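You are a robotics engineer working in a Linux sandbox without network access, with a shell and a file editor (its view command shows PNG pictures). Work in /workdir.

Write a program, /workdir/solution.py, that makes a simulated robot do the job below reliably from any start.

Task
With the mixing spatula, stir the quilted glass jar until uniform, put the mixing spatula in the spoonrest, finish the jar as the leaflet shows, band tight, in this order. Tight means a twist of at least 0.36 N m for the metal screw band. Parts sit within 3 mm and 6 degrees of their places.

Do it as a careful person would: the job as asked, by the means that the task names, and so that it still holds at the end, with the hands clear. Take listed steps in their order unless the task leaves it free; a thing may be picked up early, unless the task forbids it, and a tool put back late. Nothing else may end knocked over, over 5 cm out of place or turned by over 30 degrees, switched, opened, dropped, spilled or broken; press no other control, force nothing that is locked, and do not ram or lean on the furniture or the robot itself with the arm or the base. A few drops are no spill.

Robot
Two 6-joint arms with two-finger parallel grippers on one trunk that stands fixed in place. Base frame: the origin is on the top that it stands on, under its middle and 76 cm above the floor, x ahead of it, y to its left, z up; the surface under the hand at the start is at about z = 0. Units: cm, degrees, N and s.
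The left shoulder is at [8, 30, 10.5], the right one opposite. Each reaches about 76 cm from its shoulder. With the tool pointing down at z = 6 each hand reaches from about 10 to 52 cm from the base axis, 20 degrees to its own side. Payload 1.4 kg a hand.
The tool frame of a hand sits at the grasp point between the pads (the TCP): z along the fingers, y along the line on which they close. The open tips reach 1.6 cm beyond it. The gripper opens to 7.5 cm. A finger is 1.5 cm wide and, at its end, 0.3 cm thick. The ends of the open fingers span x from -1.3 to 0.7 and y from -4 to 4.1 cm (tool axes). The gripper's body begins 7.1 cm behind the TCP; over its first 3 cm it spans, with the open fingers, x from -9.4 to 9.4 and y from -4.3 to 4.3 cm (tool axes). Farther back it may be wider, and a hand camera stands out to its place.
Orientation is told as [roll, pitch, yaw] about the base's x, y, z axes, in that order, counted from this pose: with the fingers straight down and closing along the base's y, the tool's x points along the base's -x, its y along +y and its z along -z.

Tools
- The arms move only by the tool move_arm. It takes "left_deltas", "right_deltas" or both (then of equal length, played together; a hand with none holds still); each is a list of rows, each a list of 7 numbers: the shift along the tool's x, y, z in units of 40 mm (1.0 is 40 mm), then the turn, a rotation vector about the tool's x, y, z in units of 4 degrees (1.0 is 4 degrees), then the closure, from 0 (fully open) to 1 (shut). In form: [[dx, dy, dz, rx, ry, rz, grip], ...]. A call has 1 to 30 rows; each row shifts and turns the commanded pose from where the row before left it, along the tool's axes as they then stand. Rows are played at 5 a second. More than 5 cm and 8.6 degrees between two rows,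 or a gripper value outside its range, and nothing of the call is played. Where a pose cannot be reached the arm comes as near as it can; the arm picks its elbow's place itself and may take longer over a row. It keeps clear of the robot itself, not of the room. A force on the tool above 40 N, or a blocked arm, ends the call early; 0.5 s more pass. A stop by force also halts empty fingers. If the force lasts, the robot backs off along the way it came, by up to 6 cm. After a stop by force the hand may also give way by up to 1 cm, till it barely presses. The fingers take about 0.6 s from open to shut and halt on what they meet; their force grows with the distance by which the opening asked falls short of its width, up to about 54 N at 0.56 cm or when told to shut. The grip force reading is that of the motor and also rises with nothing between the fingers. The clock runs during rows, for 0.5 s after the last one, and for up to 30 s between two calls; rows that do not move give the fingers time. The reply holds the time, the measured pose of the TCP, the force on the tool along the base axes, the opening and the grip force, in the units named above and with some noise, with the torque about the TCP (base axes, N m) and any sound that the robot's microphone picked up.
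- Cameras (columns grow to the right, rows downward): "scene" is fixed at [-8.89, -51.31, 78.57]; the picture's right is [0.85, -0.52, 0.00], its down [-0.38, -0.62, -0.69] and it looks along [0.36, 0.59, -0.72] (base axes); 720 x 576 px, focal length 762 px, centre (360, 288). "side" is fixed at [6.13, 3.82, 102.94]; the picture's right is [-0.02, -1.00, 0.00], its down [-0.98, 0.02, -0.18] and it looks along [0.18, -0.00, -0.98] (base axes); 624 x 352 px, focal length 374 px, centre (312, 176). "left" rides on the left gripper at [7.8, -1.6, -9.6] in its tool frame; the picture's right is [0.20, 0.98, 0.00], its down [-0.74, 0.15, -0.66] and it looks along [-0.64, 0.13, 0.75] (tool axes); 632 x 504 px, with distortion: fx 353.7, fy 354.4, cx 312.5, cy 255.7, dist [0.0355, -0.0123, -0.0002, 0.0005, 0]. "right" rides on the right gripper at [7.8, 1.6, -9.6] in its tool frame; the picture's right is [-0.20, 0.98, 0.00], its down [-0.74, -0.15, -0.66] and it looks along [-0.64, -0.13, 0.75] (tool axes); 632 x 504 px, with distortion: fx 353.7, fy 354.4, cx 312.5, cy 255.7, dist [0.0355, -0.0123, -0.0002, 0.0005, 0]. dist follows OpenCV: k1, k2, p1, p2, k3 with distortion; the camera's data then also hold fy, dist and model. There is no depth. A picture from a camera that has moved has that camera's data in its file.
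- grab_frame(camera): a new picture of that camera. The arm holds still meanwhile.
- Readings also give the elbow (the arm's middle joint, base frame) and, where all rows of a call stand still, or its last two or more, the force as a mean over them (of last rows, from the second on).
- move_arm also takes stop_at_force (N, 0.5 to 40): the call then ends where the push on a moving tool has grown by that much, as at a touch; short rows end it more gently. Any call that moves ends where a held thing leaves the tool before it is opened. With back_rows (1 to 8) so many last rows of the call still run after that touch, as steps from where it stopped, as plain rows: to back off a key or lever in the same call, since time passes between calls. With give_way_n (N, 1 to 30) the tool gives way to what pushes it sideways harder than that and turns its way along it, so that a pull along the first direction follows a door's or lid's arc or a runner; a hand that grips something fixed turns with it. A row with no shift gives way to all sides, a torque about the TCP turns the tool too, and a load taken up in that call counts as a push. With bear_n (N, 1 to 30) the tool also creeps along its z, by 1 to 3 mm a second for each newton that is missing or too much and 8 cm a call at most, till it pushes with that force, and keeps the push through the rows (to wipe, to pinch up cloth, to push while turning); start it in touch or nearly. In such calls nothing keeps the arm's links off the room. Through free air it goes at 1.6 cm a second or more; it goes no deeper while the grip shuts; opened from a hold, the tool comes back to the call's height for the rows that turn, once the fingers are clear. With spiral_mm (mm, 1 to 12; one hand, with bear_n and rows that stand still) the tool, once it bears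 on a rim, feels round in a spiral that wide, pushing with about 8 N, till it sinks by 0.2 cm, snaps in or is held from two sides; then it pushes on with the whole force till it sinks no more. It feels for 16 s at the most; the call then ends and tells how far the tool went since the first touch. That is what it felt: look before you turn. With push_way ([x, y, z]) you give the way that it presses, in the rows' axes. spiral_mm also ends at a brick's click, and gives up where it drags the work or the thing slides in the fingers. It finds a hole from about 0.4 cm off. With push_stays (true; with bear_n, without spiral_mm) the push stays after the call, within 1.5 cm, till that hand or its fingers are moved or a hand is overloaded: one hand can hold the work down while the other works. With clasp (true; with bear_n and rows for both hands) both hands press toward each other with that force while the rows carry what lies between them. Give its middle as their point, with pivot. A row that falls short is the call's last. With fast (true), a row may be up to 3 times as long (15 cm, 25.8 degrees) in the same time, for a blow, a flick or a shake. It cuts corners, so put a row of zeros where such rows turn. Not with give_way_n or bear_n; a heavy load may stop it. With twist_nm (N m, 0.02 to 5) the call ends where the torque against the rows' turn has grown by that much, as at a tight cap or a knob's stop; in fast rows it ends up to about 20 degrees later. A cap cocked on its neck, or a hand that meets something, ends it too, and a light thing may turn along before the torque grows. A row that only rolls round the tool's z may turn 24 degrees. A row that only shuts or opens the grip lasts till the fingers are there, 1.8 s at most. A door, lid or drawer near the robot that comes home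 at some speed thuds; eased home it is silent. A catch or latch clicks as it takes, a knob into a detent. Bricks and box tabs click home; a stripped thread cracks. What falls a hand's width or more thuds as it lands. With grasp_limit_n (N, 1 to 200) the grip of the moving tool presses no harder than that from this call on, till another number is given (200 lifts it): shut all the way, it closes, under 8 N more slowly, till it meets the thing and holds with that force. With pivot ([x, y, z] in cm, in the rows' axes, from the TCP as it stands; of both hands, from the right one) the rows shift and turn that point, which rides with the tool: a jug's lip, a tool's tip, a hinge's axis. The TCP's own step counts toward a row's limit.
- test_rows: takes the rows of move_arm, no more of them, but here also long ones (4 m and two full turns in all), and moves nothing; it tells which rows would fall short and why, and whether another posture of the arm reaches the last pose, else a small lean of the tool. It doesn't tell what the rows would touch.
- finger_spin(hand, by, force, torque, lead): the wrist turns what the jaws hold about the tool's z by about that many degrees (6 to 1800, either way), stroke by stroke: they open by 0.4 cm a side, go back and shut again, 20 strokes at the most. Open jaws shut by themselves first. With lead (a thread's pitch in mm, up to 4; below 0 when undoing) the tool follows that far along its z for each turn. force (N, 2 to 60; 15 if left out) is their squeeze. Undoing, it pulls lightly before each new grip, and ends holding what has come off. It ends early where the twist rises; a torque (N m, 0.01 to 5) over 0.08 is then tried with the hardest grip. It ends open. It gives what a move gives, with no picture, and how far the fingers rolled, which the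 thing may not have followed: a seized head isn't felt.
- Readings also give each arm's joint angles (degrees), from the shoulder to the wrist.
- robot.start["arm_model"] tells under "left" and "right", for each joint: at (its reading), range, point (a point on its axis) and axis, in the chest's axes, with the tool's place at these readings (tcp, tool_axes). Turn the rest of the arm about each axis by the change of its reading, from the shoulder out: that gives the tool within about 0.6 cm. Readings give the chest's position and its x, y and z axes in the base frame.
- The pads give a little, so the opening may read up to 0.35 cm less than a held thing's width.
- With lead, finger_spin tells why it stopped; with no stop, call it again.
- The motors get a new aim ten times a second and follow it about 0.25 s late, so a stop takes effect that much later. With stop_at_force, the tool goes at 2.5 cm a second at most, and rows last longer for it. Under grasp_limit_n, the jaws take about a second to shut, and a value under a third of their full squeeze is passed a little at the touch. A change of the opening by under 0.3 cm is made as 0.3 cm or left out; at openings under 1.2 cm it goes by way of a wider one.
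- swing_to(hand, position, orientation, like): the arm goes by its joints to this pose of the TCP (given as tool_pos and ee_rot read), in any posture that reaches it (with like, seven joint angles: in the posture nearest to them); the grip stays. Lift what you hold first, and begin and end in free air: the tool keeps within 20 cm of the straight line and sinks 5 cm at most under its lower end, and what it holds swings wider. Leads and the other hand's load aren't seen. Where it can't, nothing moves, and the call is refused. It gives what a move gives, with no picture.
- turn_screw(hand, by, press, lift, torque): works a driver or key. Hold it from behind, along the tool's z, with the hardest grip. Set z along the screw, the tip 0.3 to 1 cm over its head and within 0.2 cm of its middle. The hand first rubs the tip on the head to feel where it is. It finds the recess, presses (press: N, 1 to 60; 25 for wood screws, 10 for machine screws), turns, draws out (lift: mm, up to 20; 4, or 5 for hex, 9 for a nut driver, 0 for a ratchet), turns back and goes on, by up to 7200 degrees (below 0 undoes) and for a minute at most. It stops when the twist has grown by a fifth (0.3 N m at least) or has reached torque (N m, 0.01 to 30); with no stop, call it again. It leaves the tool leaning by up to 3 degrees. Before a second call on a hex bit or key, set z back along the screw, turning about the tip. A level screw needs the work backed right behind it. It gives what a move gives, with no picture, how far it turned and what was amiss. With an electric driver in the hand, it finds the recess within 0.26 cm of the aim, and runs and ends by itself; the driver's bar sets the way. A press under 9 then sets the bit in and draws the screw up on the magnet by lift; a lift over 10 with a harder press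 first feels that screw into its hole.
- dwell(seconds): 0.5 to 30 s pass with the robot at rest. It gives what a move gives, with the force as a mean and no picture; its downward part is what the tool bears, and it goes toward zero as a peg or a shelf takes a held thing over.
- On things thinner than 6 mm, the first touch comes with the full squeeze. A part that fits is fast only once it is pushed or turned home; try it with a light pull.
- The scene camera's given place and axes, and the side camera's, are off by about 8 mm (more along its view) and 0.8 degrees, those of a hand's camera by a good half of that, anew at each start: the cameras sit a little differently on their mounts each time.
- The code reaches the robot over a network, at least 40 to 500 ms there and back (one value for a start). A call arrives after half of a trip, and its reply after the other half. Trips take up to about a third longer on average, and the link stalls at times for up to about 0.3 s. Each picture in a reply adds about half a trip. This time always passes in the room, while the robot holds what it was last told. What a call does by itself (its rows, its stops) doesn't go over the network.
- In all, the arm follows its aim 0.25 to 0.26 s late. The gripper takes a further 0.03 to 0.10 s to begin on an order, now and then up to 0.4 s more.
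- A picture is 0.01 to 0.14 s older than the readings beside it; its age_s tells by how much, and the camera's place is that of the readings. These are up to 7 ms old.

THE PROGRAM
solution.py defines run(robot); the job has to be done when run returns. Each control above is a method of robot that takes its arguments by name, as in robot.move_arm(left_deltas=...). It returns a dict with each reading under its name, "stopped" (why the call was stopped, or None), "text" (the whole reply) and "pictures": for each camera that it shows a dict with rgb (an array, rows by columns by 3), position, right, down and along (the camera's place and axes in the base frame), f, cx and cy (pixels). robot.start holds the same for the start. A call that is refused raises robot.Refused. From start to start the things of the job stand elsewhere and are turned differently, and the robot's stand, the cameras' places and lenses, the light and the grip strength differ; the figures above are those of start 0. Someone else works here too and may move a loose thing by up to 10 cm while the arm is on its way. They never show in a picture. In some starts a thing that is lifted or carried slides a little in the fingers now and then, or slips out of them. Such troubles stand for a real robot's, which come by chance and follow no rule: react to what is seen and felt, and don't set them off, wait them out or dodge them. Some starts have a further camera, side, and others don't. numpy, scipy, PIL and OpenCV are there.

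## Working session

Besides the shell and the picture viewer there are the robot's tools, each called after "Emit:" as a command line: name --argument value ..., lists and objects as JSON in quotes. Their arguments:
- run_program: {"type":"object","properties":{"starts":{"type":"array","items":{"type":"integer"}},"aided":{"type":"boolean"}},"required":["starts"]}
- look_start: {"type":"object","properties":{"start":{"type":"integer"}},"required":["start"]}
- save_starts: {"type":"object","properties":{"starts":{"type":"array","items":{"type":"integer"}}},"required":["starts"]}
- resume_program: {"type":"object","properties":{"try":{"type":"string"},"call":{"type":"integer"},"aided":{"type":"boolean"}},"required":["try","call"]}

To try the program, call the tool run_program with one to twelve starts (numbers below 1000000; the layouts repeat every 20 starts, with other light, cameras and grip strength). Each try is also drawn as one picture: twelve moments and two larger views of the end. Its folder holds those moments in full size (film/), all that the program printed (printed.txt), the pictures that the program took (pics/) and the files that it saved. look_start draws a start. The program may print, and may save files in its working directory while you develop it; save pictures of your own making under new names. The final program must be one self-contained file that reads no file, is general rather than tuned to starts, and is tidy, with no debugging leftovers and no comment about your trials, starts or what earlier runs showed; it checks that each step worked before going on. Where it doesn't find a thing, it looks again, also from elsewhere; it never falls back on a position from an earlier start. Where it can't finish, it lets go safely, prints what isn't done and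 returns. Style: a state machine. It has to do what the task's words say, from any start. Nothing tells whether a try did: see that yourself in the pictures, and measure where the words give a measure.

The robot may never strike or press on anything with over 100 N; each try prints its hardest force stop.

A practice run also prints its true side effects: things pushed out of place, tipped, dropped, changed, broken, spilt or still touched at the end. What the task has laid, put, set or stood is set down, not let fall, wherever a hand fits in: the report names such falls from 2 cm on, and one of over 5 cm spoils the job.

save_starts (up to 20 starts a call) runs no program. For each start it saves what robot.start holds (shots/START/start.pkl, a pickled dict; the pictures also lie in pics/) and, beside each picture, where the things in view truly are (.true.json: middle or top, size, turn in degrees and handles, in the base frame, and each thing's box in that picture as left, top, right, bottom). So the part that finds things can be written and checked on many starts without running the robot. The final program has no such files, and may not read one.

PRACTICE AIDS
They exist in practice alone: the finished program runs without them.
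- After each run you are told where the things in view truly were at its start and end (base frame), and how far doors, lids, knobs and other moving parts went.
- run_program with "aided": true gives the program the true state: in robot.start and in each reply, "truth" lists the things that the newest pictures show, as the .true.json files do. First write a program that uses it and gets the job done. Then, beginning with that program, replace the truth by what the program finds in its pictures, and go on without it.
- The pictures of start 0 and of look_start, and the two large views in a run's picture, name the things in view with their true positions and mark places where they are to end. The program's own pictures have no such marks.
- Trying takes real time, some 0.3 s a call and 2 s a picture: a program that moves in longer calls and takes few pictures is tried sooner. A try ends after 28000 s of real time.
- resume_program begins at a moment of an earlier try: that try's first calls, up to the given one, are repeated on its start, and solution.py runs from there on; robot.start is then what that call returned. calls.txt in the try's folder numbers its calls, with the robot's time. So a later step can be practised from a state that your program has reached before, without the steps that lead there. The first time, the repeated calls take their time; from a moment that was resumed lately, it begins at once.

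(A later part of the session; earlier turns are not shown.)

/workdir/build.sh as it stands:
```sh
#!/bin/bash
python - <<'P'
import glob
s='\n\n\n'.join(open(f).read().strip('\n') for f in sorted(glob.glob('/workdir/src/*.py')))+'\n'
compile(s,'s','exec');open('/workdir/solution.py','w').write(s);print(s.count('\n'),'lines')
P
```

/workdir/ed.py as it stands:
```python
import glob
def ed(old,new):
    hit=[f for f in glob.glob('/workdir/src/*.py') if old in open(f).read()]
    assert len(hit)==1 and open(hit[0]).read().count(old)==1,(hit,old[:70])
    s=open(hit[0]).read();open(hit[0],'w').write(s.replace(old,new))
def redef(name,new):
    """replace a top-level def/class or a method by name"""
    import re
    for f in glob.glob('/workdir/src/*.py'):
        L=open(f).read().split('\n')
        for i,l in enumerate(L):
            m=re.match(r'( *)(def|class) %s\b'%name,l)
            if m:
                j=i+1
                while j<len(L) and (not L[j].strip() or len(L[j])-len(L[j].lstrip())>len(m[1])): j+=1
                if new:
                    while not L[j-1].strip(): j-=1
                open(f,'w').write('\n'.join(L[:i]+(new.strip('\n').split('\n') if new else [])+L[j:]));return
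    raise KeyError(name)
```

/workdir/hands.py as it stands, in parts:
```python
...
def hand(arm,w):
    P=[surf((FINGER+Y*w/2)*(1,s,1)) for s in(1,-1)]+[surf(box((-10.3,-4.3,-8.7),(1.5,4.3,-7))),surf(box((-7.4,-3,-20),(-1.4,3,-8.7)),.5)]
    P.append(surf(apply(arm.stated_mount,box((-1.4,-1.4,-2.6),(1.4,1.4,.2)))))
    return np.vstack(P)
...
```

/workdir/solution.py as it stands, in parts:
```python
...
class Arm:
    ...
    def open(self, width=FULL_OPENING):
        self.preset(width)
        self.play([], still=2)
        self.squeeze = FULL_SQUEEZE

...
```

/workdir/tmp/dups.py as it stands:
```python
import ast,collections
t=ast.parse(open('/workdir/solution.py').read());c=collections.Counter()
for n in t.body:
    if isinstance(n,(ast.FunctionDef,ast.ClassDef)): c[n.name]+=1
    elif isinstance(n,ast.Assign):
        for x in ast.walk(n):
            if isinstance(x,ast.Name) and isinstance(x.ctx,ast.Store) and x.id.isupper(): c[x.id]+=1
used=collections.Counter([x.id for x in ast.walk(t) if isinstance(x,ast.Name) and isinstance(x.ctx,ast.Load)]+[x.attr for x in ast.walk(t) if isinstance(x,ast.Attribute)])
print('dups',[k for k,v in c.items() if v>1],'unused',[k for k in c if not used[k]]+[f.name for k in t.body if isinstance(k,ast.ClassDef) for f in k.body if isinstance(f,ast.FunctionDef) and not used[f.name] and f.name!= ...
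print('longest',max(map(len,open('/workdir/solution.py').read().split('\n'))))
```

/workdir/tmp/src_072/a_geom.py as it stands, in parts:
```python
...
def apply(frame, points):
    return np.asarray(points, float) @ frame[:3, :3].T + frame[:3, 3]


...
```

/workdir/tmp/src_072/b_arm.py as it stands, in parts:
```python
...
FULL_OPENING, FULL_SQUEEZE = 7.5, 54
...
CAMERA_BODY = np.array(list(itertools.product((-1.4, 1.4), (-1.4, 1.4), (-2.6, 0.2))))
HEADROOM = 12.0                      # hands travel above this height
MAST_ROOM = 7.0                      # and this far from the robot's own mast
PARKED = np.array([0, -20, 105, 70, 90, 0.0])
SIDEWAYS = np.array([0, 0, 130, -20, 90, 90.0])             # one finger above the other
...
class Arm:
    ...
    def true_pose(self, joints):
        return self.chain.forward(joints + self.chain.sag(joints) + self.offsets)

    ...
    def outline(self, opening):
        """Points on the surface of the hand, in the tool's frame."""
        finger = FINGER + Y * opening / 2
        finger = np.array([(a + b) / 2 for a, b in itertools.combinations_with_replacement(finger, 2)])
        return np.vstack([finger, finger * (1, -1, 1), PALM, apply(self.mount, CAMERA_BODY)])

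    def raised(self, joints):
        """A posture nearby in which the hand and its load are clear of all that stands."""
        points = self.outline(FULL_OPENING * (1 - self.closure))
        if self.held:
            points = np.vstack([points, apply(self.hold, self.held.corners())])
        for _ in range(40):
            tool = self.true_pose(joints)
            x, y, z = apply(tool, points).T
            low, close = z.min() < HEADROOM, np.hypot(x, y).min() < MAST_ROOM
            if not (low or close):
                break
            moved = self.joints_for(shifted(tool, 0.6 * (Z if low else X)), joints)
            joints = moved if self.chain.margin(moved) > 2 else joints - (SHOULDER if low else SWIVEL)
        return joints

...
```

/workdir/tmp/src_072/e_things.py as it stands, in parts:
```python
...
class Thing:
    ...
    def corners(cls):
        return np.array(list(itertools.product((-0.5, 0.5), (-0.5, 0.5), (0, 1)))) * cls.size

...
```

View /workdir/tmp/a.png

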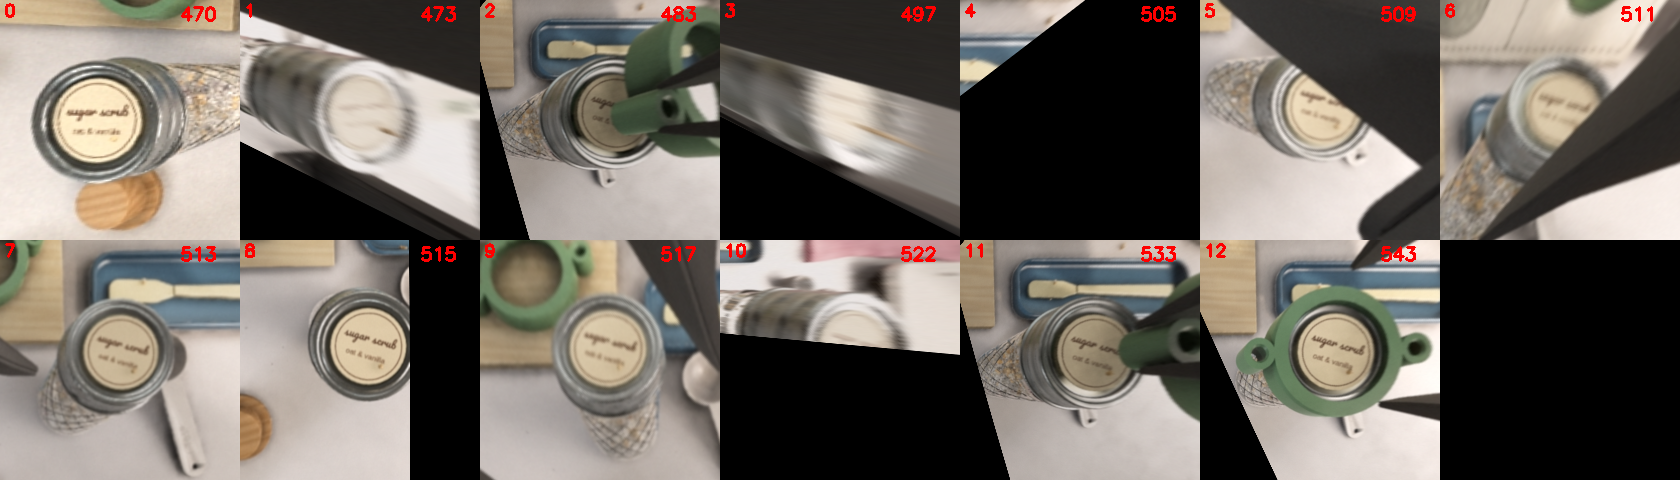

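```bash
cd /workdir && for r in 05{6,7,8,9} 06{0,1,2,3,4,5,6,7,8,9} 070 073; do for d in runs/${r}_start*; do [ -f $d/printed.txt ] && grep -h -o -E "the [a-z]+ (slipped out|does not lie|is no longer)" $d/printed.txt | sort -u | sed "s/^/${d##*start} /"; done; done | sort -u | awk '{k=$3" "$4" "$5; a[k]=a[k]" "$1} END{for(k in a) print k":"a[k]}' | sort; echo; ls -d runs/0{5[6-9],6?,70,73}_start* | sed 's/.*start//' | sort -un | wc -l; grep -n swing runs/073_start97/calls.txt | tail -8 | tr '\n' ' '; grep -n grab runs/073_start97/calls.txt | awk '{print $1}' | cut -d: -f1 | tail -42 | tr '\n' ' '
```

```text
band is no: 15 16 17 19 20 22 23 26
collar does not: 103
collar is no: 103 104 33 82
collar slipped out: 81
label is no: 12 14 15 17 18 19 33 57 9
lid is no: 16
scoop is no: 35
spatula does not: 10 13 16 27 34 4 75
spatula is no: 10 15 17 2 27 3 4 57 63 69 73 75 77 85 89 94 98
spatula slipped out: 103 16 26 5 57 9
vial is no: 33 35

93
1:1 0.8 s swing_to 3:3 4.5 s swing_to 335:335 716.7 s swing_to 336:336 717.4 s swing_to 338:338 720.0 s swing_to 230 239 243 245 253 264 267 342 345 358 366 370 372 373 375 376 379 380 414 417 419 426 436 443 446 448 456 457 464 465 473 474 481 484 486 494 495 499 500 507 508 515 
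```

```bash
cd /workdir && cat tmp/d.py; python - <<'P'
from ed import *
ed("""HEADROOM = 12.0                      # hands travel above this height
""","""HEADROOM = 12.0                      # hands travel above this height
DROOP = 2.5                          # their loads this much higher, since they may slide
""")
ed("""        points = self.outline(FULL_OPENING * (1 - self.closure))
        if self.held:
            points = np.vstack([points, apply(self.hold, self.held.corners())])
        for _ in range(40):
            tool = self.true_pose(joints)
            x, y, z = apply(tool, points).T
""","""        hand = self.outline(FULL_OPENING * (1 - self.closure))
        load = apply(self.hold, self.held.corners()) if self.held else hand[:0]
        for _ in range(40):
            tool = self.true_pose(joints)
            x, y, z = np.vstack([apply(tool, hand), apply(tool, load) - DROOP * Z]).T
""")
P
grep -n "least_squares" src/*.py | head -3; cat dry2.py | head -70
```

```text
import sys;sys.path.insert(0,'/workdir')
import dry2
dry2.BEND=float(sys.argv[2]);dry2.dry(int(sys.argv[1]))
src/a_geom.py:10:from scipy.optimize import least_squares
"""oracle dry run: python dry2.py layout [thing dx dy]..."""
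import sys
from dev import *
from truth import truth
from hands import hand,cKDTree
src=open('/workdir/dry.py').read();exec(src[src.index('class Fake'):src.index('os.makedirs')])
KEY={'jar':'quilted','lid':'flat metal','band':'screw band','label':'scrub label','collar':'collar','scoop':'scoop','vial':'vial','spatula':'spatula','spoonrest':'spoonrest','board':'board'}
ST=dict(STATES);BEND=-2
def dry(s,moves={},check=True,only=None,verbose=False):
    T=truth(s);f=Fake();b=Bench(f);cur=[None,None];worst={};where={}
    def true(th):
        t=[v for k,v in T.items() if KEY[th.name] in k][0];c=np.array(t.get('centre',t.get('top')));m=moves.get(th.name,(0,0,0))
        return level(np.r_[c[:2]+m[:2],th.heights[0]],(t['yaw']+(0 if th in(Spatula,Spoonrest) else 90)+m[2])*(len(th.yaws)>1))
    other=[(26,34.5,2.1,10.5),(33.5,41.5,1.7,8.2),(48.5,43.5,4.5,8),(-1,0,2.6,30),(0,0,5,6),(35.5,-2.7,2.2,1.8),(51.5,-23,4.5,5)]
    def survey(s):
        s.park(*s.arms)
        for th in THINGS: s.places[th]=true(th)
        s.clutter=np.array([np.r_[x,y,0]+r*direction(a) for x,y,r,h in other for a in range(0,360,45)])
    Bench.survey=survey;core.fit_edges=lambda e,g,v,sp,*a,**k:(g,.9-(sp[4]==7)*abs(np.degrees(np.arcsin((inverse(v[0].tool)@g)[2,0]))-BEND)/900);core.EVEN=(0,2)
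    def shut(a,force=54):
        a.closure=1.;a.play([],still=1);a.opening=f.w[a.side]=Jar.width if(a.side=='right' and cur[1] is Band) else Jar.neck if cur[0]=='stir' else cur[1].width;f.lock[a.side]=a.opening
    Arm.press=lambda a,*x:None;Arm.shut=shut;f.lock={};f.rows=0;ma=f.move_arm;rp=f.rep;f.tq=0
    def rep():
        for k in list(f.lock):
            if f.w[k]>f.lock[k]: del f.lock[k]
            else: f.w[k]=f.lock[k]
        r=rp()
        if len(f.lock)==2 and cur[1] is Band: f.tq+=1
        r['left_wrist_torque']=[0,0,1.2*(f.tq>32)];return r
    f.rep=rep;H={}
    def note(k,d):
        if d<worst.get((cur[0],k),9):
            worst[cur[0],k]=d;fr=sys._getframe()
            while '/src/' not in fr.f_code.co_filename or 'b_arm' in fr.f_code.co_filename: fr=fr.f_back
            where[cur[0],k]='@%s:%d'%(fr.f_code.co_name,fr.f_lineno)+(' %s %s %s %s'%(b.left.true_pose(f.q['left'])[:3,3].round(),f.q['left'].round(),b.right.true_pose(f.q['right'])[:3,3].round(),f.q['right'].round()) if verbose else '')
    def move_arm(**kw):
        for k in('left','right'):
            for row in kw.get(k+'_deltas',[]):
                f.rep=lambda:None;ma(**{k+'_deltas':[row]});f.t-=.9;f.rep=rep
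                note('joint',f.c[k].margin(f.q[k])/2)
                if not check: continue
                W={}
                for a in b.arms:
                    w=round(max(f.w[a.side],f.lock.get(a.side,0)))
                    if(a.side,w)not in H: H[a.side,w]=hand(a,w)[::5]
                    W[a.side]=apply(a.true_pose(f.q[a.side]),H[a.side,w])
                a=getattr(b,k);P=W[k]
                if a.held is Spatula: P=np.vstack([P,apply(a.true_pose(f.q[k])@a.hold,np.linspace(-Spatula.tip,Spatula.tip,18))])
                if np.linalg.norm(W['left'].mean(0)-W['right'].mean(0))<35: note('hands',cKDTree(W['left' if k=='right' else 'right']).query(P,distance_upper_bound=3)[0].min()-.5)
                for x,y,r,h in other: note('o%d'%y,np.hypot(np.maximum(np.hypot(P[:,0]-x,P[:,1]-y)-r,0),np.maximum(P[:,2]-h,0)).min())
                for th,F in b.places.items():
                    if th is not cur[1] and th is not a.held and th not in(Board,Spoonrest) and(F[2,3]<8 or th in(Scoop,Vial)): note(th.name,th.distance(F,P).min())
                m=(P[:,1]>-12)&(P[:,1]<27)&(P[:,2]<27)
                if m.any(): note('leaf',((48.8+.58*P[m,2]-P[m,0])*.865).min())
        f.t+=.9;f.rows+=1;return rep()
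    f.move_arm=move_arm
    def ws(n,g):
        def h(b,th):
            cur[:]=n,th
            if only and not any(o in n for o in only+('survey',)): return
            try: return g(b,th)
            except StepFailed as e: print('!!',n,e);raise KeyboardInterrupt
        return h
    for k,v in ST.items(): STATES[k]=(ws(k,v[0]),)+v[1:]
    try: work(b,ORDER[0]);cur[0]='end';b.park(*b.arms)
    except KeyboardInterrupt: pass
    print(s,moves,'t',round(f.t),'calls',f.rows,('\n' if verbose else '; ').join('%s/%s %.1f%s'%(k[0].replace(' the ',' ')[:14],k[1],v,where[k]) for k,v in worst.items() if v<1 and not(k[1]=='jar' and not k[0].startswith('take'))),flush=True)
if __name__=='__main__':
    for s in sys.argv[1:]: dry(int(s))
```

```bash
cd /workdir && grep -n "least_squares" src/*.py; sed -i '/^from scipy.optimize import least_squares$/d' src/a_geom.py; sed -n 1,16p src/a_geom.py; grep -n least_squares dev.py meas.py wrap.py dry.py dry2.py | head; (timeout 500 python tmp/d.py 9 20 > tmp/d1.txt 2>&1 & timeout 500 python tmp/d.py 3 -2 > tmp/d2.txt 2>&1; wait); cat tmp/d1.txt tmp/d2.txt | cut -c1-520
```

```text
src/a_geom.py:10:from scipy.optimize import least_squares
"""Stir a sugar scrub, then close and dress its jar as the leaflet shows.

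Units are cm, degrees, N and N m. A pose is a 4 x 4 matrix in the base frame.
"""
import itertools

import cv2
import numpy as np
from scipy import ndimage
from scipy.spatial.transform import Rotation

X, Y, Z = np.eye(3)
DOWN = np.diag([-1.0, 1.0, -1.0])


class StepFailed(Exception):
9 {} t 732 calls 268 stir/hands -0.4@sweep:142; tighten band/joint 0.8@tighten_band:136; tighten band/spatula 0.6@tighten_band:146; tighten band/hands -0.0@twist_band:112; take label/collar 0.0@hold_board:32; stick label on/joint 0.5@stick_label:110; take collar/vial 0.6@pick_up:22
3 {} t 730 calls 269 stir/hands -0.4@sweep:142; lay lid on/joint 0.9@lay_lid:23; centre lid/joint 0.9@lid_offset:50; tighten band/joint 0.8@tighten_band:136; tighten band/spatula 0.6@hold_jar:98; tighten band/hands -0.0@twist_band:112; take label/collar 0.0@hold_board:32; stick label on/joint 0.5@stick_label:110; take collar/vial 0.6@pick_up:22
```

```bash
cd /workdir && ./build.sh && python tmp/dups.py && python - <<'P'
import ast,builtins
src=open('/workdir/solution.py').read();t=ast.parse(src)
names={n.id for n in ast.walk(t) if isinstance(n,ast.Name) and isinstance(n.ctx,ast.Load)}
bound={n.id for n in ast.walk(t) if isinstance(n,ast.Name) and isinstance(n.ctx,ast.Store)}|{n.name for n in ast.walk(t) if isinstance(n,(ast.FunctionDef,ast.ClassDef,ast.ExceptHandler))}|{a.arg for a in ast.walk(t) if isinstance(a,ast.arg)}
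imps={(a.asname or a.name) for n in ast.walk(t) if isinstance(n,(ast.Import,ast.ImportFrom)) for a in n.names}
print('undefined',names-bound-imps-set(dir(builtins)),'unused imports',imps-names,'unused vars',bound-names-{n.attr for n in ast.walk(t) if isinstance(n,ast.Attribute)})
P
diff tmp/sol_072.py solution.py; cp solution.py tmp/sol_074.py
```

```text
2002 lines
dups [] unused ['run']
longest 108
undefined set() unused imports set() unused vars {None, '_', '__init__', 'run'}
10d9
< from scipy.optimize import least_squares
123a123
> DROOP = 2.5                          # their loads this much higher, since they may slide
387,389c387,388
<         points = self.outline(FULL_OPENING * (1 - self.closure))
<         if self.held:
<             points = np.vstack([points, apply(self.hold, self.held.corners())])
---
>         hand = self.outline(FULL_OPENING * (1 - self.closure))
>         load = apply(self.hold, self.held.corners()) if self.held else hand[:0]
392c391
<             x, y, z = apply(tool, points).T
---
>             x, y, z = np.vstack([apply(tool, hand), apply(tool, load) - DROOP * Z]).T
```

Emit:
run_program --starts '[108,109,110,111,112,113,114,115,116,117,118,119]'

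```text
start 108: the program ran to its end; ended at 992 s after 466 calls; force stops 0; side effects: none; picture: runs/074_start108/film.png
truly, at the start (base frame, cm): mixing spatula middle [24.7, -13.4, 0.3], turned -8.0 degrees; quilted glass jar middle [31.1, 5.1, 5.1], turned -90.0 degrees; spoonrest inside top [42.0, -7.5, 0.4], turned -90.0 degrees; flat metal lid middle [26.0, 14.8, 2.1], turned -86.0 degrees; round scrub label middle [42.6, 30.9, 3.9], turned -88.0 degrees; jar collar middle [41.9, 12.6, 1.7], turned -88.0 degrees; small wooden scoop middle [46.0, 24.6, 4.5], turned -88.0 degrees; essential oil vial middle [46.1, 19.1, 3.6], turned -88.0 degrees; metal screw band middle [28.5, 24.9, 0.8], turned -60.0 degrees; jar finishing board middle [42.5, 20.0, 2.0], turned -88.0 degrees; lid middle [33.5, 41.5, 7.5], turned -80.0 degrees; vanilla cap middle [26.0, 34.5, 9.8], turned -78.0 degrees; medium measuring spoon middle [30.9, -25.0, 0.6], turned 7.0 degrees; small measuring spoon middle [29.1, -29.9, 0.5], turned -2.0 degrees; lavender oil bottle middle [33.5, 41.5, 4.0], turned -80.0 degrees; vanilla extract bottle middle [26.0, 34.5, 5.1], turned -78.0 degrees
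truly, at the end (base frame, cm): mixing spatula middle [41.7, -7.6, 0.7], turned 90.0 degrees; quilted glass jar middle [31.4, 5.6, 5.1], turned -90.0 degrees; spoonrest inside top [42.0, -7.5, 0.4], turned -90.0 degrees; flat metal lid middle [31.4, 5.5, 10.2], turned -99.0 degrees; round scrub label middle [31.4, 5.5, 10.4], turned -91.0 degrees; jar collar middle [31.4, 5.5, 10.0], turned -90.0 degrees; small wooden scoop middle [31.4, 0.7, 10.1], turned -90.0 degrees; essential oil vial middle [31.4, 10.4, 9.8], turned -91.0 degrees; metal screw band middle [31.4, 5.6, 9.7], turned 110.0 degrees; vanilla cap middle [26.0, 34.5, 9.8], turned -78.0 degrees; vanilla extract bottle middle [26.0, 34.5, 5.1], turned -78.0 degrees; lid middle [33.5, 41.5, 7.5], turned -80.0 degrees; small measuring spoon middle [29.1, -29.9, 0.5], turned -2.0 degrees; medium measuring spoon middle [30.9, -25.0, 0.6], turned 7.0 degrees; lavender oil bottle middle [33.5, 41.5, 4.0], turned -80.0 degrees; lid middle [30.0, 48.5, 7.5], turned -105.0 degrees
truly, parts that move: kitchen scale tare button slides from 0 (shut) to 2 (open) mm: -0 at the start, -0 to -0 on the way, -0 at the end
The jar is finished.

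start 109: the program ran to its end; ended at 1228 s after 489 calls; force stops 0; side effects: none; picture: runs/074_start109/film.png
truly, at the start (base frame, cm): mixing spatula middle [25.7, -17.6, 0.3], turned -17.0 degrees; quilted glass jar middle [31.1, 5.1, 5.1], turned -90.0 degrees; spoonrest inside top [42.0, -7.5, 0.4], turned -90.0 degrees; flat metal lid middle [21.8, 13.7, 2.1], turned -98.0 degrees; round scrub label middle [43.2, 30.0, 3.9], turned -90.0 degrees; jar collar middle [42.0, 11.7, 1.7], turned -90.0 degrees; small wooden scoop middle [46.4, 23.6, 4.5], turned -90.0 degrees; essential oil vial middle [46.4, 18.1, 3.6], turned -90.0 degrees; metal screw band middle [28.5, 24.9, 0.8], turned -60.0 degrees; jar finishing board middle [42.8, 19.1, 2.0], turned -90.0 degrees; lid middle [33.5, 41.5, 7.5], turned -80.0 degrees; vanilla cap middle [26.0, 34.5, 9.8], turned -78.0 degrees; medium measuring spoon middle [30.9, -25.0, 0.6], turned 7.0 degrees; small measuring spoon middle [29.1, -29.9, 0.5], turned -2.0 degrees; lavender oil bottle middle [33.5, 41.5, 4.0], turned -80.0 degrees; vanilla extract bottle middle [26.0, 34.5, 5.1], turned -78.0 degrees
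truly, at the end (base frame, cm): mixing spatula middle [42.0, -8.3, 0.7], turned 91.0 degrees; quilted glass jar middle [31.7, 5.4, 5.1], turned -87.0 degrees; spoonrest inside top [42.0, -7.5, 0.4], turned -90.0 degrees; flat metal lid middle [31.6, 5.4, 10.2], turned -11.0 degrees; round scrub label middle [31.6, 5.4, 10.4], turned -94.0 degrees; jar collar middle [31.7, 5.4, 10.0], turned -88.0 degrees; small wooden scoop middle [31.9, 0.5, 10.1], turned -88.0 degrees; essential oil vial middle [31.6, 10.3, 9.8], turned -90.0 degrees; metal screw band middle [31.7, 5.4, 9.7], turned -47.0 degrees; vanilla cap middle [26.0, 34.5, 9.8], turned -78.0 degrees; vanilla extract bottle middle [26.0, 34.5, 5.1], turned -78.0 degrees; lid middle [33.5, 41.5, 7.5], turned -80.0 degrees; small measuring spoon middle [29.1, -29.9, 0.5], turned -2.0 degrees; medium measuring spoon middle [30.9, -25.0, 0.6], turned 7.0 degrees; lavender oil bottle middle [33.5, 41.5, 4.0], turned -80.0 degrees; lid middle [30.0, 48.5, 7.5], turned -105.0 degrees
truly, parts that move: kitchen scale tare button slides from 0 (shut) to 2 (open) mm: -0 at the start, -0 to -0 on the way, -0 at the end
The jar is finished.

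start 110: the program ran to its end; ended at 1125 s after 517 calls; force stops 0; side effects: none; picture: runs/074_start110/film.png
truly, at the start (base frame, cm): mixing spatula middle [16.6, -14.0, 0.3], turned 7.0 degrees; quilted glass jar middle [31.1, 5.1, 5.1], turned -90.0 degrees; spoonrest inside top [42.0, -7.5, 0.4], turned -90.0 degrees; flat metal lid middle [24.9, 15.5, 2.1], turned -89.0 degrees; round scrub label middle [43.4, 30.4, 3.9], turned -90.0 degrees; jar collar middle [42.2, 12.1, 1.7], turned -90.0 degrees; small wooden scoop middle [46.6, 24.0, 4.5], turned -90.0 degrees; essential oil vial middle [46.6, 18.5, 3.6], turned -90.0 degrees; metal screw band middle [28.5, 24.9, 0.8], turned -60.0 degrees; jar finishing board middle [43.0, 19.5, 2.0], turned -90.0 degrees; lid middle [33.5, 41.5, 7.5], turned -80.0 degrees; vanilla cap middle [26.0, 34.5, 9.8], turned -78.0 degrees; medium measuring spoon middle [30.9, -25.0, 0.6], turned 7.0 degrees; small measuring spoon middle [29.1, -29.9, 0.5], turned -2.0 degrees; lavender oil bottle middle [33.5, 41.5, 4.0], turned -80.0 degrees; vanilla extract bottle middle [26.0, 34.5, 5.1], turned -78.0 degrees
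truly, at the end (base frame, cm): mixing spatula middle [41.8, -7.6, 0.7], turned 91.0 degrees; quilted glass jar middle [30.8, 5.4, 5.1], turned -93.0 degrees; spoonrest inside top [42.0, -7.5, 0.4], turned -90.0 degrees; flat metal lid middle [30.8, 5.4, 10.2], turned -83.0 degrees; round scrub label middle [30.8, 5.4, 10.4], turned -92.0 degrees; jar collar middle [30.7, 5.3, 10.0], turned -86.0 degrees; small wooden scoop middle [31.0, 0.5, 10.2], turned -86.0 degrees; essential oil vial middle [30.4, 10.2, 9.8], turned -89.0 degrees; metal screw band middle [30.8, 5.4, 9.7], turned 21.0 degrees; vanilla cap middle [26.0, 34.5, 9.8], turned -78.0 degrees; vanilla extract bottle middle [26.0, 34.5, 5.1], turned -78.0 degrees; lid middle [33.5, 41.5, 7.5], turned -80.0 degrees; small measuring spoon middle [29.1, -29.9, 0.5], turned -2.0 degrees; medium measuring spoon middle [30.9, -25.0, 0.6], turned 7.0 degrees; lavender oil bottle middle [33.5, 41.5, 4.0], turned -80.0 degrees; lid middle [30.0, 48.5, 7.5], turned -105.0 degrees
The jar is finished.

start 111: the program ran to its end; ended at 1023 s after 507 calls; force stops 0; side effects: none; picture: runs/074_start111/film.png
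truly, at the start (base frame, cm): mixing spatula middle [24.7, -19.0, 0.3], turned 3.0 degrees; quilted glass jar middle [31.1, 5.1, 5.1], turned -90.0 degrees; spoonrest inside top [42.0, -7.5, 0.4], turned -90.0 degrees; flat metal lid middle [20.4, 13.9, 2.1], turned -101.0 degrees; round scrub label middle [43.4, 30.4, 3.9], turned -90.0 degrees; jar collar middle [42.2, 12.1, 1.7], turned -90.0 degrees; small wooden scoop middle [46.6, 24.0, 4.5], turned -90.0 degrees; essential oil vial middle [46.6, 18.5, 3.6], turned -90.0 degrees; metal screw band middle [28.5, 24.9, 0.8], turned -60.0 degrees; jar finishing board middle [43.0, 19.5, 2.0], turned -90.0 degrees; lid middle [33.5, 41.5, 7.5], turned -80.0 degrees; vanilla cap middle [26.0, 34.5, 9.8], turned -78.0 degrees; medium measuring spoon middle [30.9, -25.0, 0.6], turned 7.0 degrees; small measuring spoon middle [29.1, -29.9, 0.5], turned -2.0 degrees; lavender oil bottle middle [33.5, 41.5, 4.0], turned -80.0 degrees; vanilla extract bottle middle [26.0, 34.5, 5.1], turned -78.0 degrees
truly, at the end (base frame, cm): mixing spatula middle [42.0, -7.4, 0.7], turned 91.0 degrees; quilted glass jar middle [31.2, 5.4, 5.1], turned -91.0 degrees; spoonrest inside top [42.0, -7.5, 0.4], turned -90.0 degrees; flat metal lid middle [31.2, 5.4, 10.2], turned -1.0 degrees; round scrub label middle [31.2, 5.4, 10.4], turned -94.0 degrees; jar collar middle [31.2, 5.3, 10.0], turned -92.0 degrees; small wooden scoop middle [31.0, 0.5, 10.2], turned -92.0 degrees; essential oil vial middle [31.4, 10.2, 9.8], turned -89.0 degrees; metal screw band middle [31.2, 5.4, 9.7], turned 32.0 degrees; vanilla cap middle [26.0, 34.5, 9.8], turned -78.0 degrees; vanilla extract bottle middle [26.0, 34.5, 5.1], turned -78.0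 degrees; lid middle [33.5, 41.5, 7.5], turned -80.0 degrees; small measuring spoon middle [29.1, -29.9, 0.5], turned -2.0 degrees; medium measuring spoon middle [30.9, -25.0, 0.6], turned 7.0 degrees; lavender oil bottle middle [33.5, 41.5, 4.0], turned -80.0 degrees; lid middle [30.0, 48.5, 7.5], turned -105.0 degrees
truly, parts that move: kitchen scale tare button slides from 0 (shut) to 2 (open) mm: -0 at the start, -0 to -0 on the way, -0 at the end
The jar is finished.

start 112: the program ran to its end; ended at 1166 s after 522 calls; force stops 0; side effects: none; picture: runs/074_start112/film.png
truly, at the start (base frame, cm): mixing spatula middle [15.8, -14.9, 0.3], turned 12.0 degrees; quilted glass jar middle [31.1, 5.1, 5.1], turned -90.0 degrees; spoonrest inside top [42.0, -7.5, 0.4], turned -90.0 degrees; flat metal lid middle [21.3, 14.4, 2.1], turned -111.0 degrees; round scrub label middle [43.4, 30.4, 3.9], turned -90.0 degrees; jar collar middle [42.2, 12.1, 1.7], turned -90.0 degrees; small wooden scoop middle [46.6, 24.0, 4.5], turned -90.0 degrees; essential oil vial middle [46.6, 18.5, 3.6], turned -90.0 degrees; metal screw band middle [28.5, 24.9, 0.8], turned -60.0 degrees; jar finishing board middle [43.0, 19.5, 2.0], turned -90.0 degrees; lid middle [33.5, 41.5, 7.5], turned -80.0 degrees; vanilla cap middle [26.0, 34.5, 9.8], turned -78.0 degrees; lavender oil bottle middle [33.5, 41.5, 4.0], turned -80.0 degrees; medium measuring spoon middle [30.9, -25.0, 0.6], turned 7.0 degrees; small measuring spoon middle [29.1, -29.9, 0.5], turned -2.0 degrees; vanilla extract bottle middle [26.0, 34.5, 5.1], turned -78.0 degrees
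truly, at the end (base frame, cm): mixing spatula middle [41.9, -7.2, 0.7], turned 90.0 degrees; quilted glass jar middle [31.8, 5.2, 5.1], turned -91.0 degrees; spoonrest inside top [42.0, -7.5, 0.4], turned -90.0 degrees; flat metal lid middle [31.9, 5.3, 10.2], turned -114.0 degrees; round scrub label middle [31.9, 5.3, 10.4], turned -94.0 degrees; jar collar middle [31.8, 5.2, 10.0], turned -95.0 degrees; small wooden scoop middle [31.4, 0.4, 10.2], turned -91.0 degrees; essential oil vial middle [32.3, 10.1, 9.8], turned -91.0 degrees; metal screw band middle [31.8, 5.2, 9.7], turned 106.0 degrees; vanilla cap middle [26.0, 34.5, 9.8], turned -78.0 degrees; vanilla extract bottle middle [26.0, 34.5, 5.1], turned -78.0 degrees; lid middle [33.5, 41.5, 7.5], turned -80.0 degrees; lavender oil bottle middle [33.5, 41.5, 4.0], turned -80.0 degrees; small measuring spoon middle [29.1, -29.9, 0.5], turned -2.0 degrees; medium measuring spoon middle [30.9, -25.0, 0.6], turned 7.0 degrees; lid middle [30.0, 48.5, 7.5], turned -105.0 degrees
truly, parts that move: kitchen scale tare button slides from 0 (shut) to 2 (open) mm: -0 at the start, -0 to -0 on the way, -0 at the end
The jar is finished.

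start 113: the program ran to its end; ended at 1160 s after 474 calls; force stops 0; side effects: none; picture: runs/074_start113/film.png
truly, at the start (base frame, cm): mixing spatula middle [25.8, -16.3, 0.3], turned 2.0 degrees; quilted glass jar middle [31.1, 5.1, 5.1], turned -90.0 degrees; spoonrest inside top [42.0, -7.5, 0.4], turned -90.0 degrees; flat metal lid middle [25.6, 14.4, 2.1], turned -93.0 degrees; round scrub label middle [43.4, 30.4, 3.9], turned -90.0 degrees; jar collar middle [42.2, 12.1, 1.7], turned -90.0 degrees; small wooden scoop middle [46.6, 24.0, 4.5], turned -90.0 degrees; essential oil vial middle [46.6, 18.5, 3.6], turned -90.0 degrees; metal screw band middle [28.5, 24.9, 0.8], turned -60.0 degrees; jar finishing board middle [43.0, 19.5, 2.0], turned -90.0 degrees; lid middle [33.5, 41.5, 7.5], turned -80.0 degrees; vanilla cap middle [26.0, 34.5, 9.8], turned -78.0 degrees; medium measuring spoon middle [30.9, -25.0, 0.6], turned 7.0 degrees; lavender oil bottle middle [33.5, 41.5, 4.0], turned -80.0 degrees; small measuring spoon middle [29.1, -29.9, 0.5], turned -2.0 degrees; vanilla extract bottle middle [26.0, 34.5, 5.1], turned -78.0 degrees
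truly, at the end (base frame, cm): mixing spatula middle [42.0, -8.0, 0.7], turned 89.0 degrees; quilted glass jar middle [31.6, 5.6, 5.1], turned -89.0 degrees; spoonrest inside top [42.0, -7.5, 0.4], turned -90.0 degrees; flat metal lid middle [31.6, 5.6, 10.2], turned -91.0 degrees; round scrub label middle [31.7, 5.6, 10.4], turned -81.0 degrees; jar collar middle [31.6, 5.5, 10.0], turned -88.0 degrees; small wooden scoop middle [31.7, 0.7, 10.1], turned -88.0 degrees; essential oil vial middle [31.4, 10.4, 9.8], turned -90.0 degrees; metal screw band middle [31.6, 5.6, 9.7], turned 109.0 degrees; vanilla cap middle [26.0, 34.5, 9.8], turned -78.0 degrees; vanilla extract bottle middle [26.0, 34.5, 5.1], turned -78.0 degrees; lid middle [33.5, 41.5, 7.5], turned -80.0 degrees; small measuring spoon middle [29.1, -29.9, 0.5], turned -2.0 degrees; medium measuring spoon middle [30.9, -25.0, 0.6], turned 7.0 degrees; lavender oil bottle middle [33.5, 41.5, 4.0], turned -80.0 degrees; lid middle [30.0, 48.5, 7.5], turned -105.0 degrees
truly, parts that move: kitchen scale tare button slides from 0 (shut) to 2 (open) mm: -0 at the start, -0 to -0 on the way, -0 at the end
The jar is finished.

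start 114: the program ran to its end; ended at 1145 s after 510 calls; force stops 0; side effects: none; picture: runs/074_start114/film.png
truly, at the start (base frame, cm): mixing spatula middle [14.2, -15.1, 0.3], turned 22.0 degrees; quilted glass jar middle [31.1, 5.1, 5.1], turned -90.0 degrees; spoonrest inside top [42.0, -7.5, 0.4], turned -90.0 degrees; flat metal lid middle [20.1, 19.4, 2.1], turned -91.0 degrees; round scrub label middle [43.4, 30.4, 3.9], turned -90.0 degrees; jar collar middle [42.2, 12.1, 1.7], turned -90.0 degrees; small wooden scoop middle [46.6, 24.0, 4.5], turned -90.0 degrees; essential oil vial middle [46.6, 18.5, 3.6], turned -90.0 degrees; metal screw band middle [28.5, 24.9, 0.8], turned -60.0 degrees; jar finishing board middle [43.0, 19.5, 2.0], turned -90.0 degrees; lid middle [33.5, 41.5, 7.5], turned -80.0 degrees; vanilla cap middle [26.0, 34.5, 9.8], turned -78.0 degrees; medium measuring spoon middle [30.9, -25.0, 0.6], turned 7.0 degrees; small measuring spoon middle [29.1, -29.9, 0.5], turned -2.0 degrees; lavender oil bottle middle [33.5, 41.5, 4.0], turned -80.0 degrees; vanilla extract bottle middle [26.0, 34.5, 5.1], turned -78.0 degrees
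truly, at the end (base frame, cm): mixing spatula middle [41.8, -7.3, 0.7], turned 90.0 degrees; quilted glass jar middle [31.2, 5.5, 5.1], turned -90.0 degrees; spoonrest inside top [42.0, -7.5, 0.4], turned -90.0 degrees; flat metal lid middle [31.3, 5.5, 10.2], turned -107.0 degrees; round scrub label middle [31.2, 5.5, 10.4], turned -93.0 degrees; jar collar middle [31.3, 5.5, 10.0], turned -90.0 degrees; small wooden scoop middle [31.3, 0.6, 10.1], turned -90.0 degrees; essential oil vial middle [31.3, 10.4, 9.8], turned -89.0 degrees; metal screw band middle [31.2, 5.5, 9.7], turned 103.0 degrees; vanilla cap middle [26.0, 34.5, 9.8], turned -78.0 degrees; vanilla extract bottle middle [26.0, 34.5, 5.1], turned -78.0 degrees; lid middle [33.5, 41.5, 7.5], turned -80.0 degrees; small measuring spoon middle [29.1, -29.9, 0.5], turned -2.0 degrees; medium measuring spoon middle [30.9, -25.0, 0.6], turned 7.0 degrees; lavender oil bottle middle [33.5, 41.5, 4.0], turned -80.0 degrees; lid middle [30.0, 48.5, 7.5], turned -105.0 degrees
truly, parts that move: kitchen scale tare button slides from 0 (shut) to 2 (open) mm: -0 at the start, -0 to -0 on the way, -0 at the end
The jar is finished.

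start 115: the program ran to its end; ended at 1124 s after 549 calls; force stops 0; side effects: none; picture: runs/074_start115/film.png
truly, at the start (base frame, cm): mixing spatula middle [22.6, -16.6, 0.3], turned -19.0 degrees; quilted glass jar middle [31.1, 5.1, 5.1], turned -90.0 degrees; spoonrest inside top [42.0, -7.5, 0.4], turned -90.0 degrees; flat metal lid middle [25.3, 14.9, 2.1], turned -106.0 degrees; round scrub label middle [43.4, 30.4, 3.9], turned -90.0 degrees; jar collar middle [42.2, 12.1, 1.7], turned -90.0 degrees; small wooden scoop middle [46.6, 24.0, 4.5], turned -90.0 degrees; essential oil vial middle [46.6, 18.5, 3.6], turned -90.0 degrees; metal screw band middle [28.5, 24.9, 0.8], turned -60.0 degrees; jar finishing board middle [43.0, 19.5, 2.0], turned -90.0 degrees; lid middle [33.5, 41.5, 7.5], turned -80.0 degrees; vanilla cap middle [26.0, 34.5, 9.8], turned -78.0 degrees; medium measuring spoon middle [30.9, -25.0, 0.6], turned 7.0 degrees; small measuring spoon middle [29.1, -29.9, 0.5], turned -2.0 degrees; lavender oil bottle middle [33.5, 41.5, 4.0], turned -80.0 degrees; vanilla extract bottle middle [26.0, 34.5, 5.1], turned -78.0 degrees
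truly, at the end (base frame, cm): mixing spatula middle [41.8, -7.3, 0.7], turned 89.0 degrees; quilted glass jar middle [31.4, 5.2, 5.1], turned -91.0 degrees; spoonrest inside top [42.0, -7.5, 0.4], turned -90.0 degrees; flat metal lid middle [31.4, 5.2, 10.2], turned -103.0 degrees; round scrub label middle [31.4, 5.2, 10.4], turned -90.0 degrees; jar collar middle [31.4, 5.2, 10.0], turned -91.0 degrees; small wooden scoop middle [31.3, 0.3, 10.2], turned -91.0 degrees; essential oil vial middle [31.5, 10.1, 9.8], turned -93.0 degrees; metal screw band middle [31.4, 5.2, 9.7], turned 26.0 degrees; vanilla cap middle [26.0, 34.5, 9.8], turned -78.0 degrees; vanilla extract bottle middle [26.0, 34.5, 5.1], turned -78.0 degrees; lid middle [33.5, 41.5, 7.5], turned -80.0 degrees; small measuring spoon middle [29.1, -29.9, 0.5], turned -2.0 degrees; medium measuring spoon middle [30.9, -25.0, 0.6], turned 7.0 degrees; lavender oil bottle middle [33.5, 41.5, 4.0], turned -80.0 degrees; lid middle [30.0, 48.5, 7.5], turned -105.0 degrees
truly, parts that move: kitchen scale tare button slides from 0 (shut) to 2 (open) mm: -0 at the start, -0 to -0 on the way, -0 at the end
  the spatula is no longer where it was
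The jar is finished.

start 116: the program ran to its end; ended at 1081 s after 481 calls; force stops 0; side effects: none; picture: runs/074_start116/film.png
truly, at the start (base frame, cm): mixing spatula middle [21.4, -16.1, 0.3], turned 4.0 degrees; quilted glass jar middle [31.1, 5.1, 5.1], turned -90.0 degrees; spoonrest inside top [42.0, -7.5, 0.4], turned -90.0 degrees; flat metal lid middle [23.2, 14.7, 2.1], turned -66.0 degrees; round scrub label middle [43.4, 30.4, 3.9], turned -90.0 degrees; jar collar middle [42.2, 12.1, 1.7], turned -90.0 degrees; small wooden scoop middle [46.6, 24.0, 4.5], turned -90.0 degrees; essential oil vial middle [46.6, 18.5, 3.6], turned -90.0 degrees; metal screw band middle [28.5, 24.9, 0.8], turned -60.0 degrees; jar finishing board middle [43.0, 19.5, 2.0], turned -90.0 degrees; lid middle [33.5, 41.5, 7.5], turned -80.0 degrees; vanilla cap middle [26.0, 34.5, 9.8], turned -78.0 degrees; medium measuring spoon middle [30.9, -25.0, 0.6], turned 7.0 degrees; small measuring spoon middle [29.1, -29.9, 0.5], turned -2.0 degrees; lavender oil bottle middle [33.5, 41.5, 4.0], turned -80.0 degrees; vanilla extract bottle middle [26.0, 34.5, 5.1], turned -78.0 degrees
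truly, at the end (base frame, cm): mixing spatula middle [42.0, -7.4, 0.7], turned 89.0 degrees; quilted glass jar middle [31.3, 5.8, 5.1], turned -92.0 degrees; spoonrest inside top [42.0, -7.5, 0.4], turned -90.0 degrees; flat metal lid middle [31.3, 5.8, 10.2], turned -64.0 degrees; round scrub label middle [31.4, 5.8, 10.4], turned -90.0 degrees; jar collar middle [31.3, 5.8, 10.0], turned -90.0 degrees; small wooden scoop middle [31.3, 1.0, 10.2], turned -89.0 degrees; essential oil vial middle [31.2, 10.6, 9.8], turned -89.0 degrees; metal screw band middle [31.3, 5.8, 9.7], turned 116.0 degrees; vanilla cap middle [26.0, 34.5, 9.8], turned -78.0 degrees; vanilla extract bottle middle [26.0, 34.5, 5.1], turned -78.0 degrees; lid middle [33.5, 41.5, 7.5], turned -80.0 degrees; small measuring spoon middle [29.1, -29.9, 0.5], turned -2.0 degrees; medium measuring spoon middle [30.9, -25.0, 0.6], turned 7.0 degrees; lavender oil bottle middle [33.5, 41.5, 4.0], turned -80.0 degrees; lid middle [30.0, 48.5, 7.5], turned -105.0 degrees
The jar is finished.

start 117: the program ran to its end; ended at 1160 s after 539 calls; force stops 0; side effects: none; picture: runs/074_start117/film.png
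truly, at the start (base frame, cm): mixing spatula middle [18.4, -19.3, 0.3], turned 0.0 degrees; quilted glass jar middle [31.1, 5.1, 5.1], turned -90.0 degrees; spoonrest inside top [42.0, -7.5, 0.4], turned -90.0 degrees; flat metal lid middle [22.0, 14.5, 2.1], turned -95.0 degrees; round scrub label middle [43.4, 30.4, 3.9], turned -90.0 degrees; jar collar middle [42.2, 12.1, 1.7], turned -90.0 degrees; small wooden scoop middle [46.6, 24.0, 4.5], turned -90.0 degrees; essential oil vial middle [46.6, 18.5, 3.6], turned -90.0 degrees; metal screw band middle [28.5, 24.9, 0.8], turned -60.0 degrees; jar finishing board middle [43.0, 19.5, 2.0], turned -90.0 degrees; lid middle [33.5, 41.5, 7.5], turned -80.0 degrees; vanilla cap middle [26.0, 34.5, 9.8], turned -78.0 degrees; medium measuring spoon middle [30.9, -25.0, 0.6], turned 7.0 degrees; small measuring spoon middle [29.1, -29.9, 0.5], turned -2.0 degrees; lavender oil bottle middle [33.5, 41.5, 4.0], turned -80.0 degrees; vanilla extract bottle middle [26.0, 34.5, 5.1], turned -78.0 degrees
truly, at the end (base frame, cm): mixing spatula middle [42.0, -7.3, 0.7], turned 91.0 degrees; quilted glass jar middle [31.8, 5.4, 5.1], turned -91.0 degrees; spoonrest inside top [42.0, -7.5, 0.4], turned -90.0 degrees; flat metal lid middle [31.8, 5.4, 10.2], turned -98.0 degrees; round scrub label middle [31.8, 5.5, 10.4], turned -97.0 degrees; jar collar middle [31.8, 5.4, 10.0], turned -89.0 degrees; small wooden scoop middle [31.9, 0.6, 10.2], turned -89.0 degrees; essential oil vial middle [31.8, 10.3, 9.8], turned -90.0 degrees; metal screw band middle [31.8, 5.4, 9.7], turned 2.0 degrees; vanilla cap middle [26.0, 34.5, 9.8], turned -78.0 degrees; vanilla extract bottle middle [26.0, 34.5, 5.1], turned -78.0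 degrees; lid middle [33.5, 41.5, 7.5], turned -80.0 degrees; small measuring spoon middle [29.1, -29.9, 0.5], turned -2.0 degrees; medium measuring spoon middle [30.9, -25.0, 0.6], turned 7.0 degrees; lavender oil bottle middle [33.5, 41.5, 4.0], turned -80.0 degrees; lid middle [30.0, 48.5, 7.5], turned -105.0 degrees
truly, parts that move: kitchen scale tare button slides from 0 (shut) to 2 (open) mm: -0 at the start, -0 to -0 on the way, -0 at the end
The jar is finished.

start 118: the program ran to its end; ended at 1064 s after 472 calls; force stops 0; side effects: none; picture: runs/074_start118/film.png
truly, at the start (base frame, cm): mixing spatula middle [24.2, -15.8, 0.3], turned 6.0 degrees; quilted glass jar middle [31.1, 5.1, 5.1], turned -90.0 degrees; spoonrest inside top [42.0, -7.5, 0.4], turned -90.0 degrees; flat metal lid middle [23.6, 14.2, 2.1], turned -82.0 degrees; round scrub label middle [43.4, 30.4, 3.9], turned -90.0 degrees; jar collar middle [42.2, 12.1, 1.7], turned -90.0 degrees; small wooden scoop middle [46.6, 24.0, 4.5], turned -90.0 degrees; essential oil vial middle [46.6, 18.5, 3.6], turned -90.0 degrees; metal screw band middle [28.5, 24.9, 0.8], turned -60.0 degrees; jar finishing board middle [43.0, 19.5, 2.0], turned -90.0 degrees; lid middle [33.5, 41.5, 7.5], turned -80.0 degrees; vanilla cap middle [26.0, 34.5, 9.8], turned -78.0 degrees; medium measuring spoon middle [30.9, -25.0, 0.6], turned 7.0 degrees; small measuring spoon middle [29.1, -29.9, 0.5], turned -2.0 degrees; lavender oil bottle middle [33.5, 41.5, 4.0], turned -80.0 degrees; vanilla extract bottle middle [26.0, 34.5, 5.1], turned -78.0 degrees
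truly, at the end (base frame, cm): mixing spatula middle [41.9, -7.2, 0.7], turned 89.0 degrees; quilted glass jar middle [31.1, 5.0, 5.1], turned -92.0 degrees; spoonrest inside top [42.0, -7.5, 0.4], turned -90.0 degrees; flat metal lid middle [31.1, 5.0, 10.2], turned -83.0 degrees; round scrub label middle [31.1, 5.1, 10.4], turned -90.0 degrees; jar collar middle [31.1, 4.9, 10.0], turned -85.0 degrees; small wooden scoop middle [31.4, 0.1, 10.2], turned -85.0 degrees; essential oil vial middle [30.7, 9.7, 9.8], turned -90.0 degrees; metal screw band middle [31.1, 5.0, 9.7], turned 18.0 degrees; vanilla cap middle [26.0, 34.5, 9.8], turned -78.0 degrees; vanilla extract bottle middle [26.0, 34.5, 5.1], turned -78.0 degrees; lid middle [33.5, 41.5, 7.5], turned -80.0 degrees; small measuring spoon middle [29.1, -29.9, 0.5], turned -2.0 degrees; medium measuring spoon middle [30.9, -25.0, 0.6], turned 7.0 degrees; lavender oil bottle middle [33.5, 41.5, 4.0], turned -80.0 degrees; lid middle [30.0, 48.5, 7.5], turned -105.0 degrees
truly, parts that move: kitchen scale tare button slides from 0 (shut) to 2 (open) mm: -0 at the start, -0 to -0 on the way, -0 at the end
The jar is finished.

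start 119: the program ran to its end; ended at 982 s after 466 calls; force stops 0; side effects: none; picture: runs/074_start119/film.png
truly, at the start (base frame, cm): mixing spatula middle [23.8, -18.1, 0.3], turned 2.0 degrees; quilted glass jar middle [31.1, 5.1, 5.1], turned -90.0 degrees; spoonrest inside top [42.0, -7.5, 0.4], turned -90.0 degrees; flat metal lid middle [21.3, 15.6, 2.1], turned -88.0 degrees; round scrub label middle [43.4, 30.4, 3.9], turned -90.0 degrees; jar collar middle [42.2, 12.1, 1.7], turned -90.0 degrees; small wooden scoop middle [46.6, 24.0, 4.5], turned -90.0 degrees; essential oil vial middle [46.6, 18.5, 3.6], turned -90.0 degrees; metal screw band middle [28.5, 24.9, 0.8], turned -60.0 degrees; jar finishing board middle [43.0, 19.5, 2.0], turned -90.0 degrees; lid middle [33.5, 41.5, 7.5], turned -80.0 degrees; vanilla cap middle [26.0, 34.5, 9.8], turned -78.0 degrees; medium measuring spoon middle [30.9, -25.0, 0.6], turned 7.0 degrees; small measuring spoon middle [29.1, -29.9, 0.5], turned -2.0 degrees; lavender oil bottle middle [33.5, 41.5, 4.0], turned -80.0 degrees; vanilla extract bottle middle [26.0, 34.5, 5.1], turned -78.0 degrees
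truly, at the end (base frame, cm): mixing spatula middle [41.3, -7.2, 0.7], turned 92.0 degrees; quilted glass jar middle [31.3, 5.7, 5.1], turned -92.0 degrees; spoonrest inside top [42.0, -7.5, 0.4], turned -90.0 degrees; flat metal lid middle [31.3, 5.7, 10.2], turned -90.0 degrees; round scrub label middle [31.4, 5.7, 10.4], turned -86.0 degrees; jar collar middle [31.3, 5.6, 10.0], turned -89.0 degrees; small wooden scoop middle [31.3, 0.8, 10.2], turned -89.0 degrees; essential oil vial middle [31.2, 10.5, 9.8], turned -91.0 degrees; metal screw band middle [31.3, 5.7, 9.7], turned 40.0 degrees; vanilla cap middle [26.0, 34.5, 9.8], turned -78.0 degrees; vanilla extract bottle middle [26.0, 34.5, 5.1], turned -78.0 degrees; lid middle [33.5, 41.5, 7.5], turned -80.0 degrees; small measuring spoon middle [29.1, -29.9, 0.5], turned -2.0 degrees; medium measuring spoon middle [30.9, -25.0, 0.6], turned 7.0 degrees; lavender oil bottle middle [33.5, 41.5, 4.0], turned -80.0 degrees; lid middle [30.0, 48.5, 7.5], turned -105.0 degrees
truly, parts that move: kitchen scale tare button slides from 0 (shut) to 2 (open) mm: -0 at the start, -0 to -0 on the way, -0 at the end
The jar is finished.
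```

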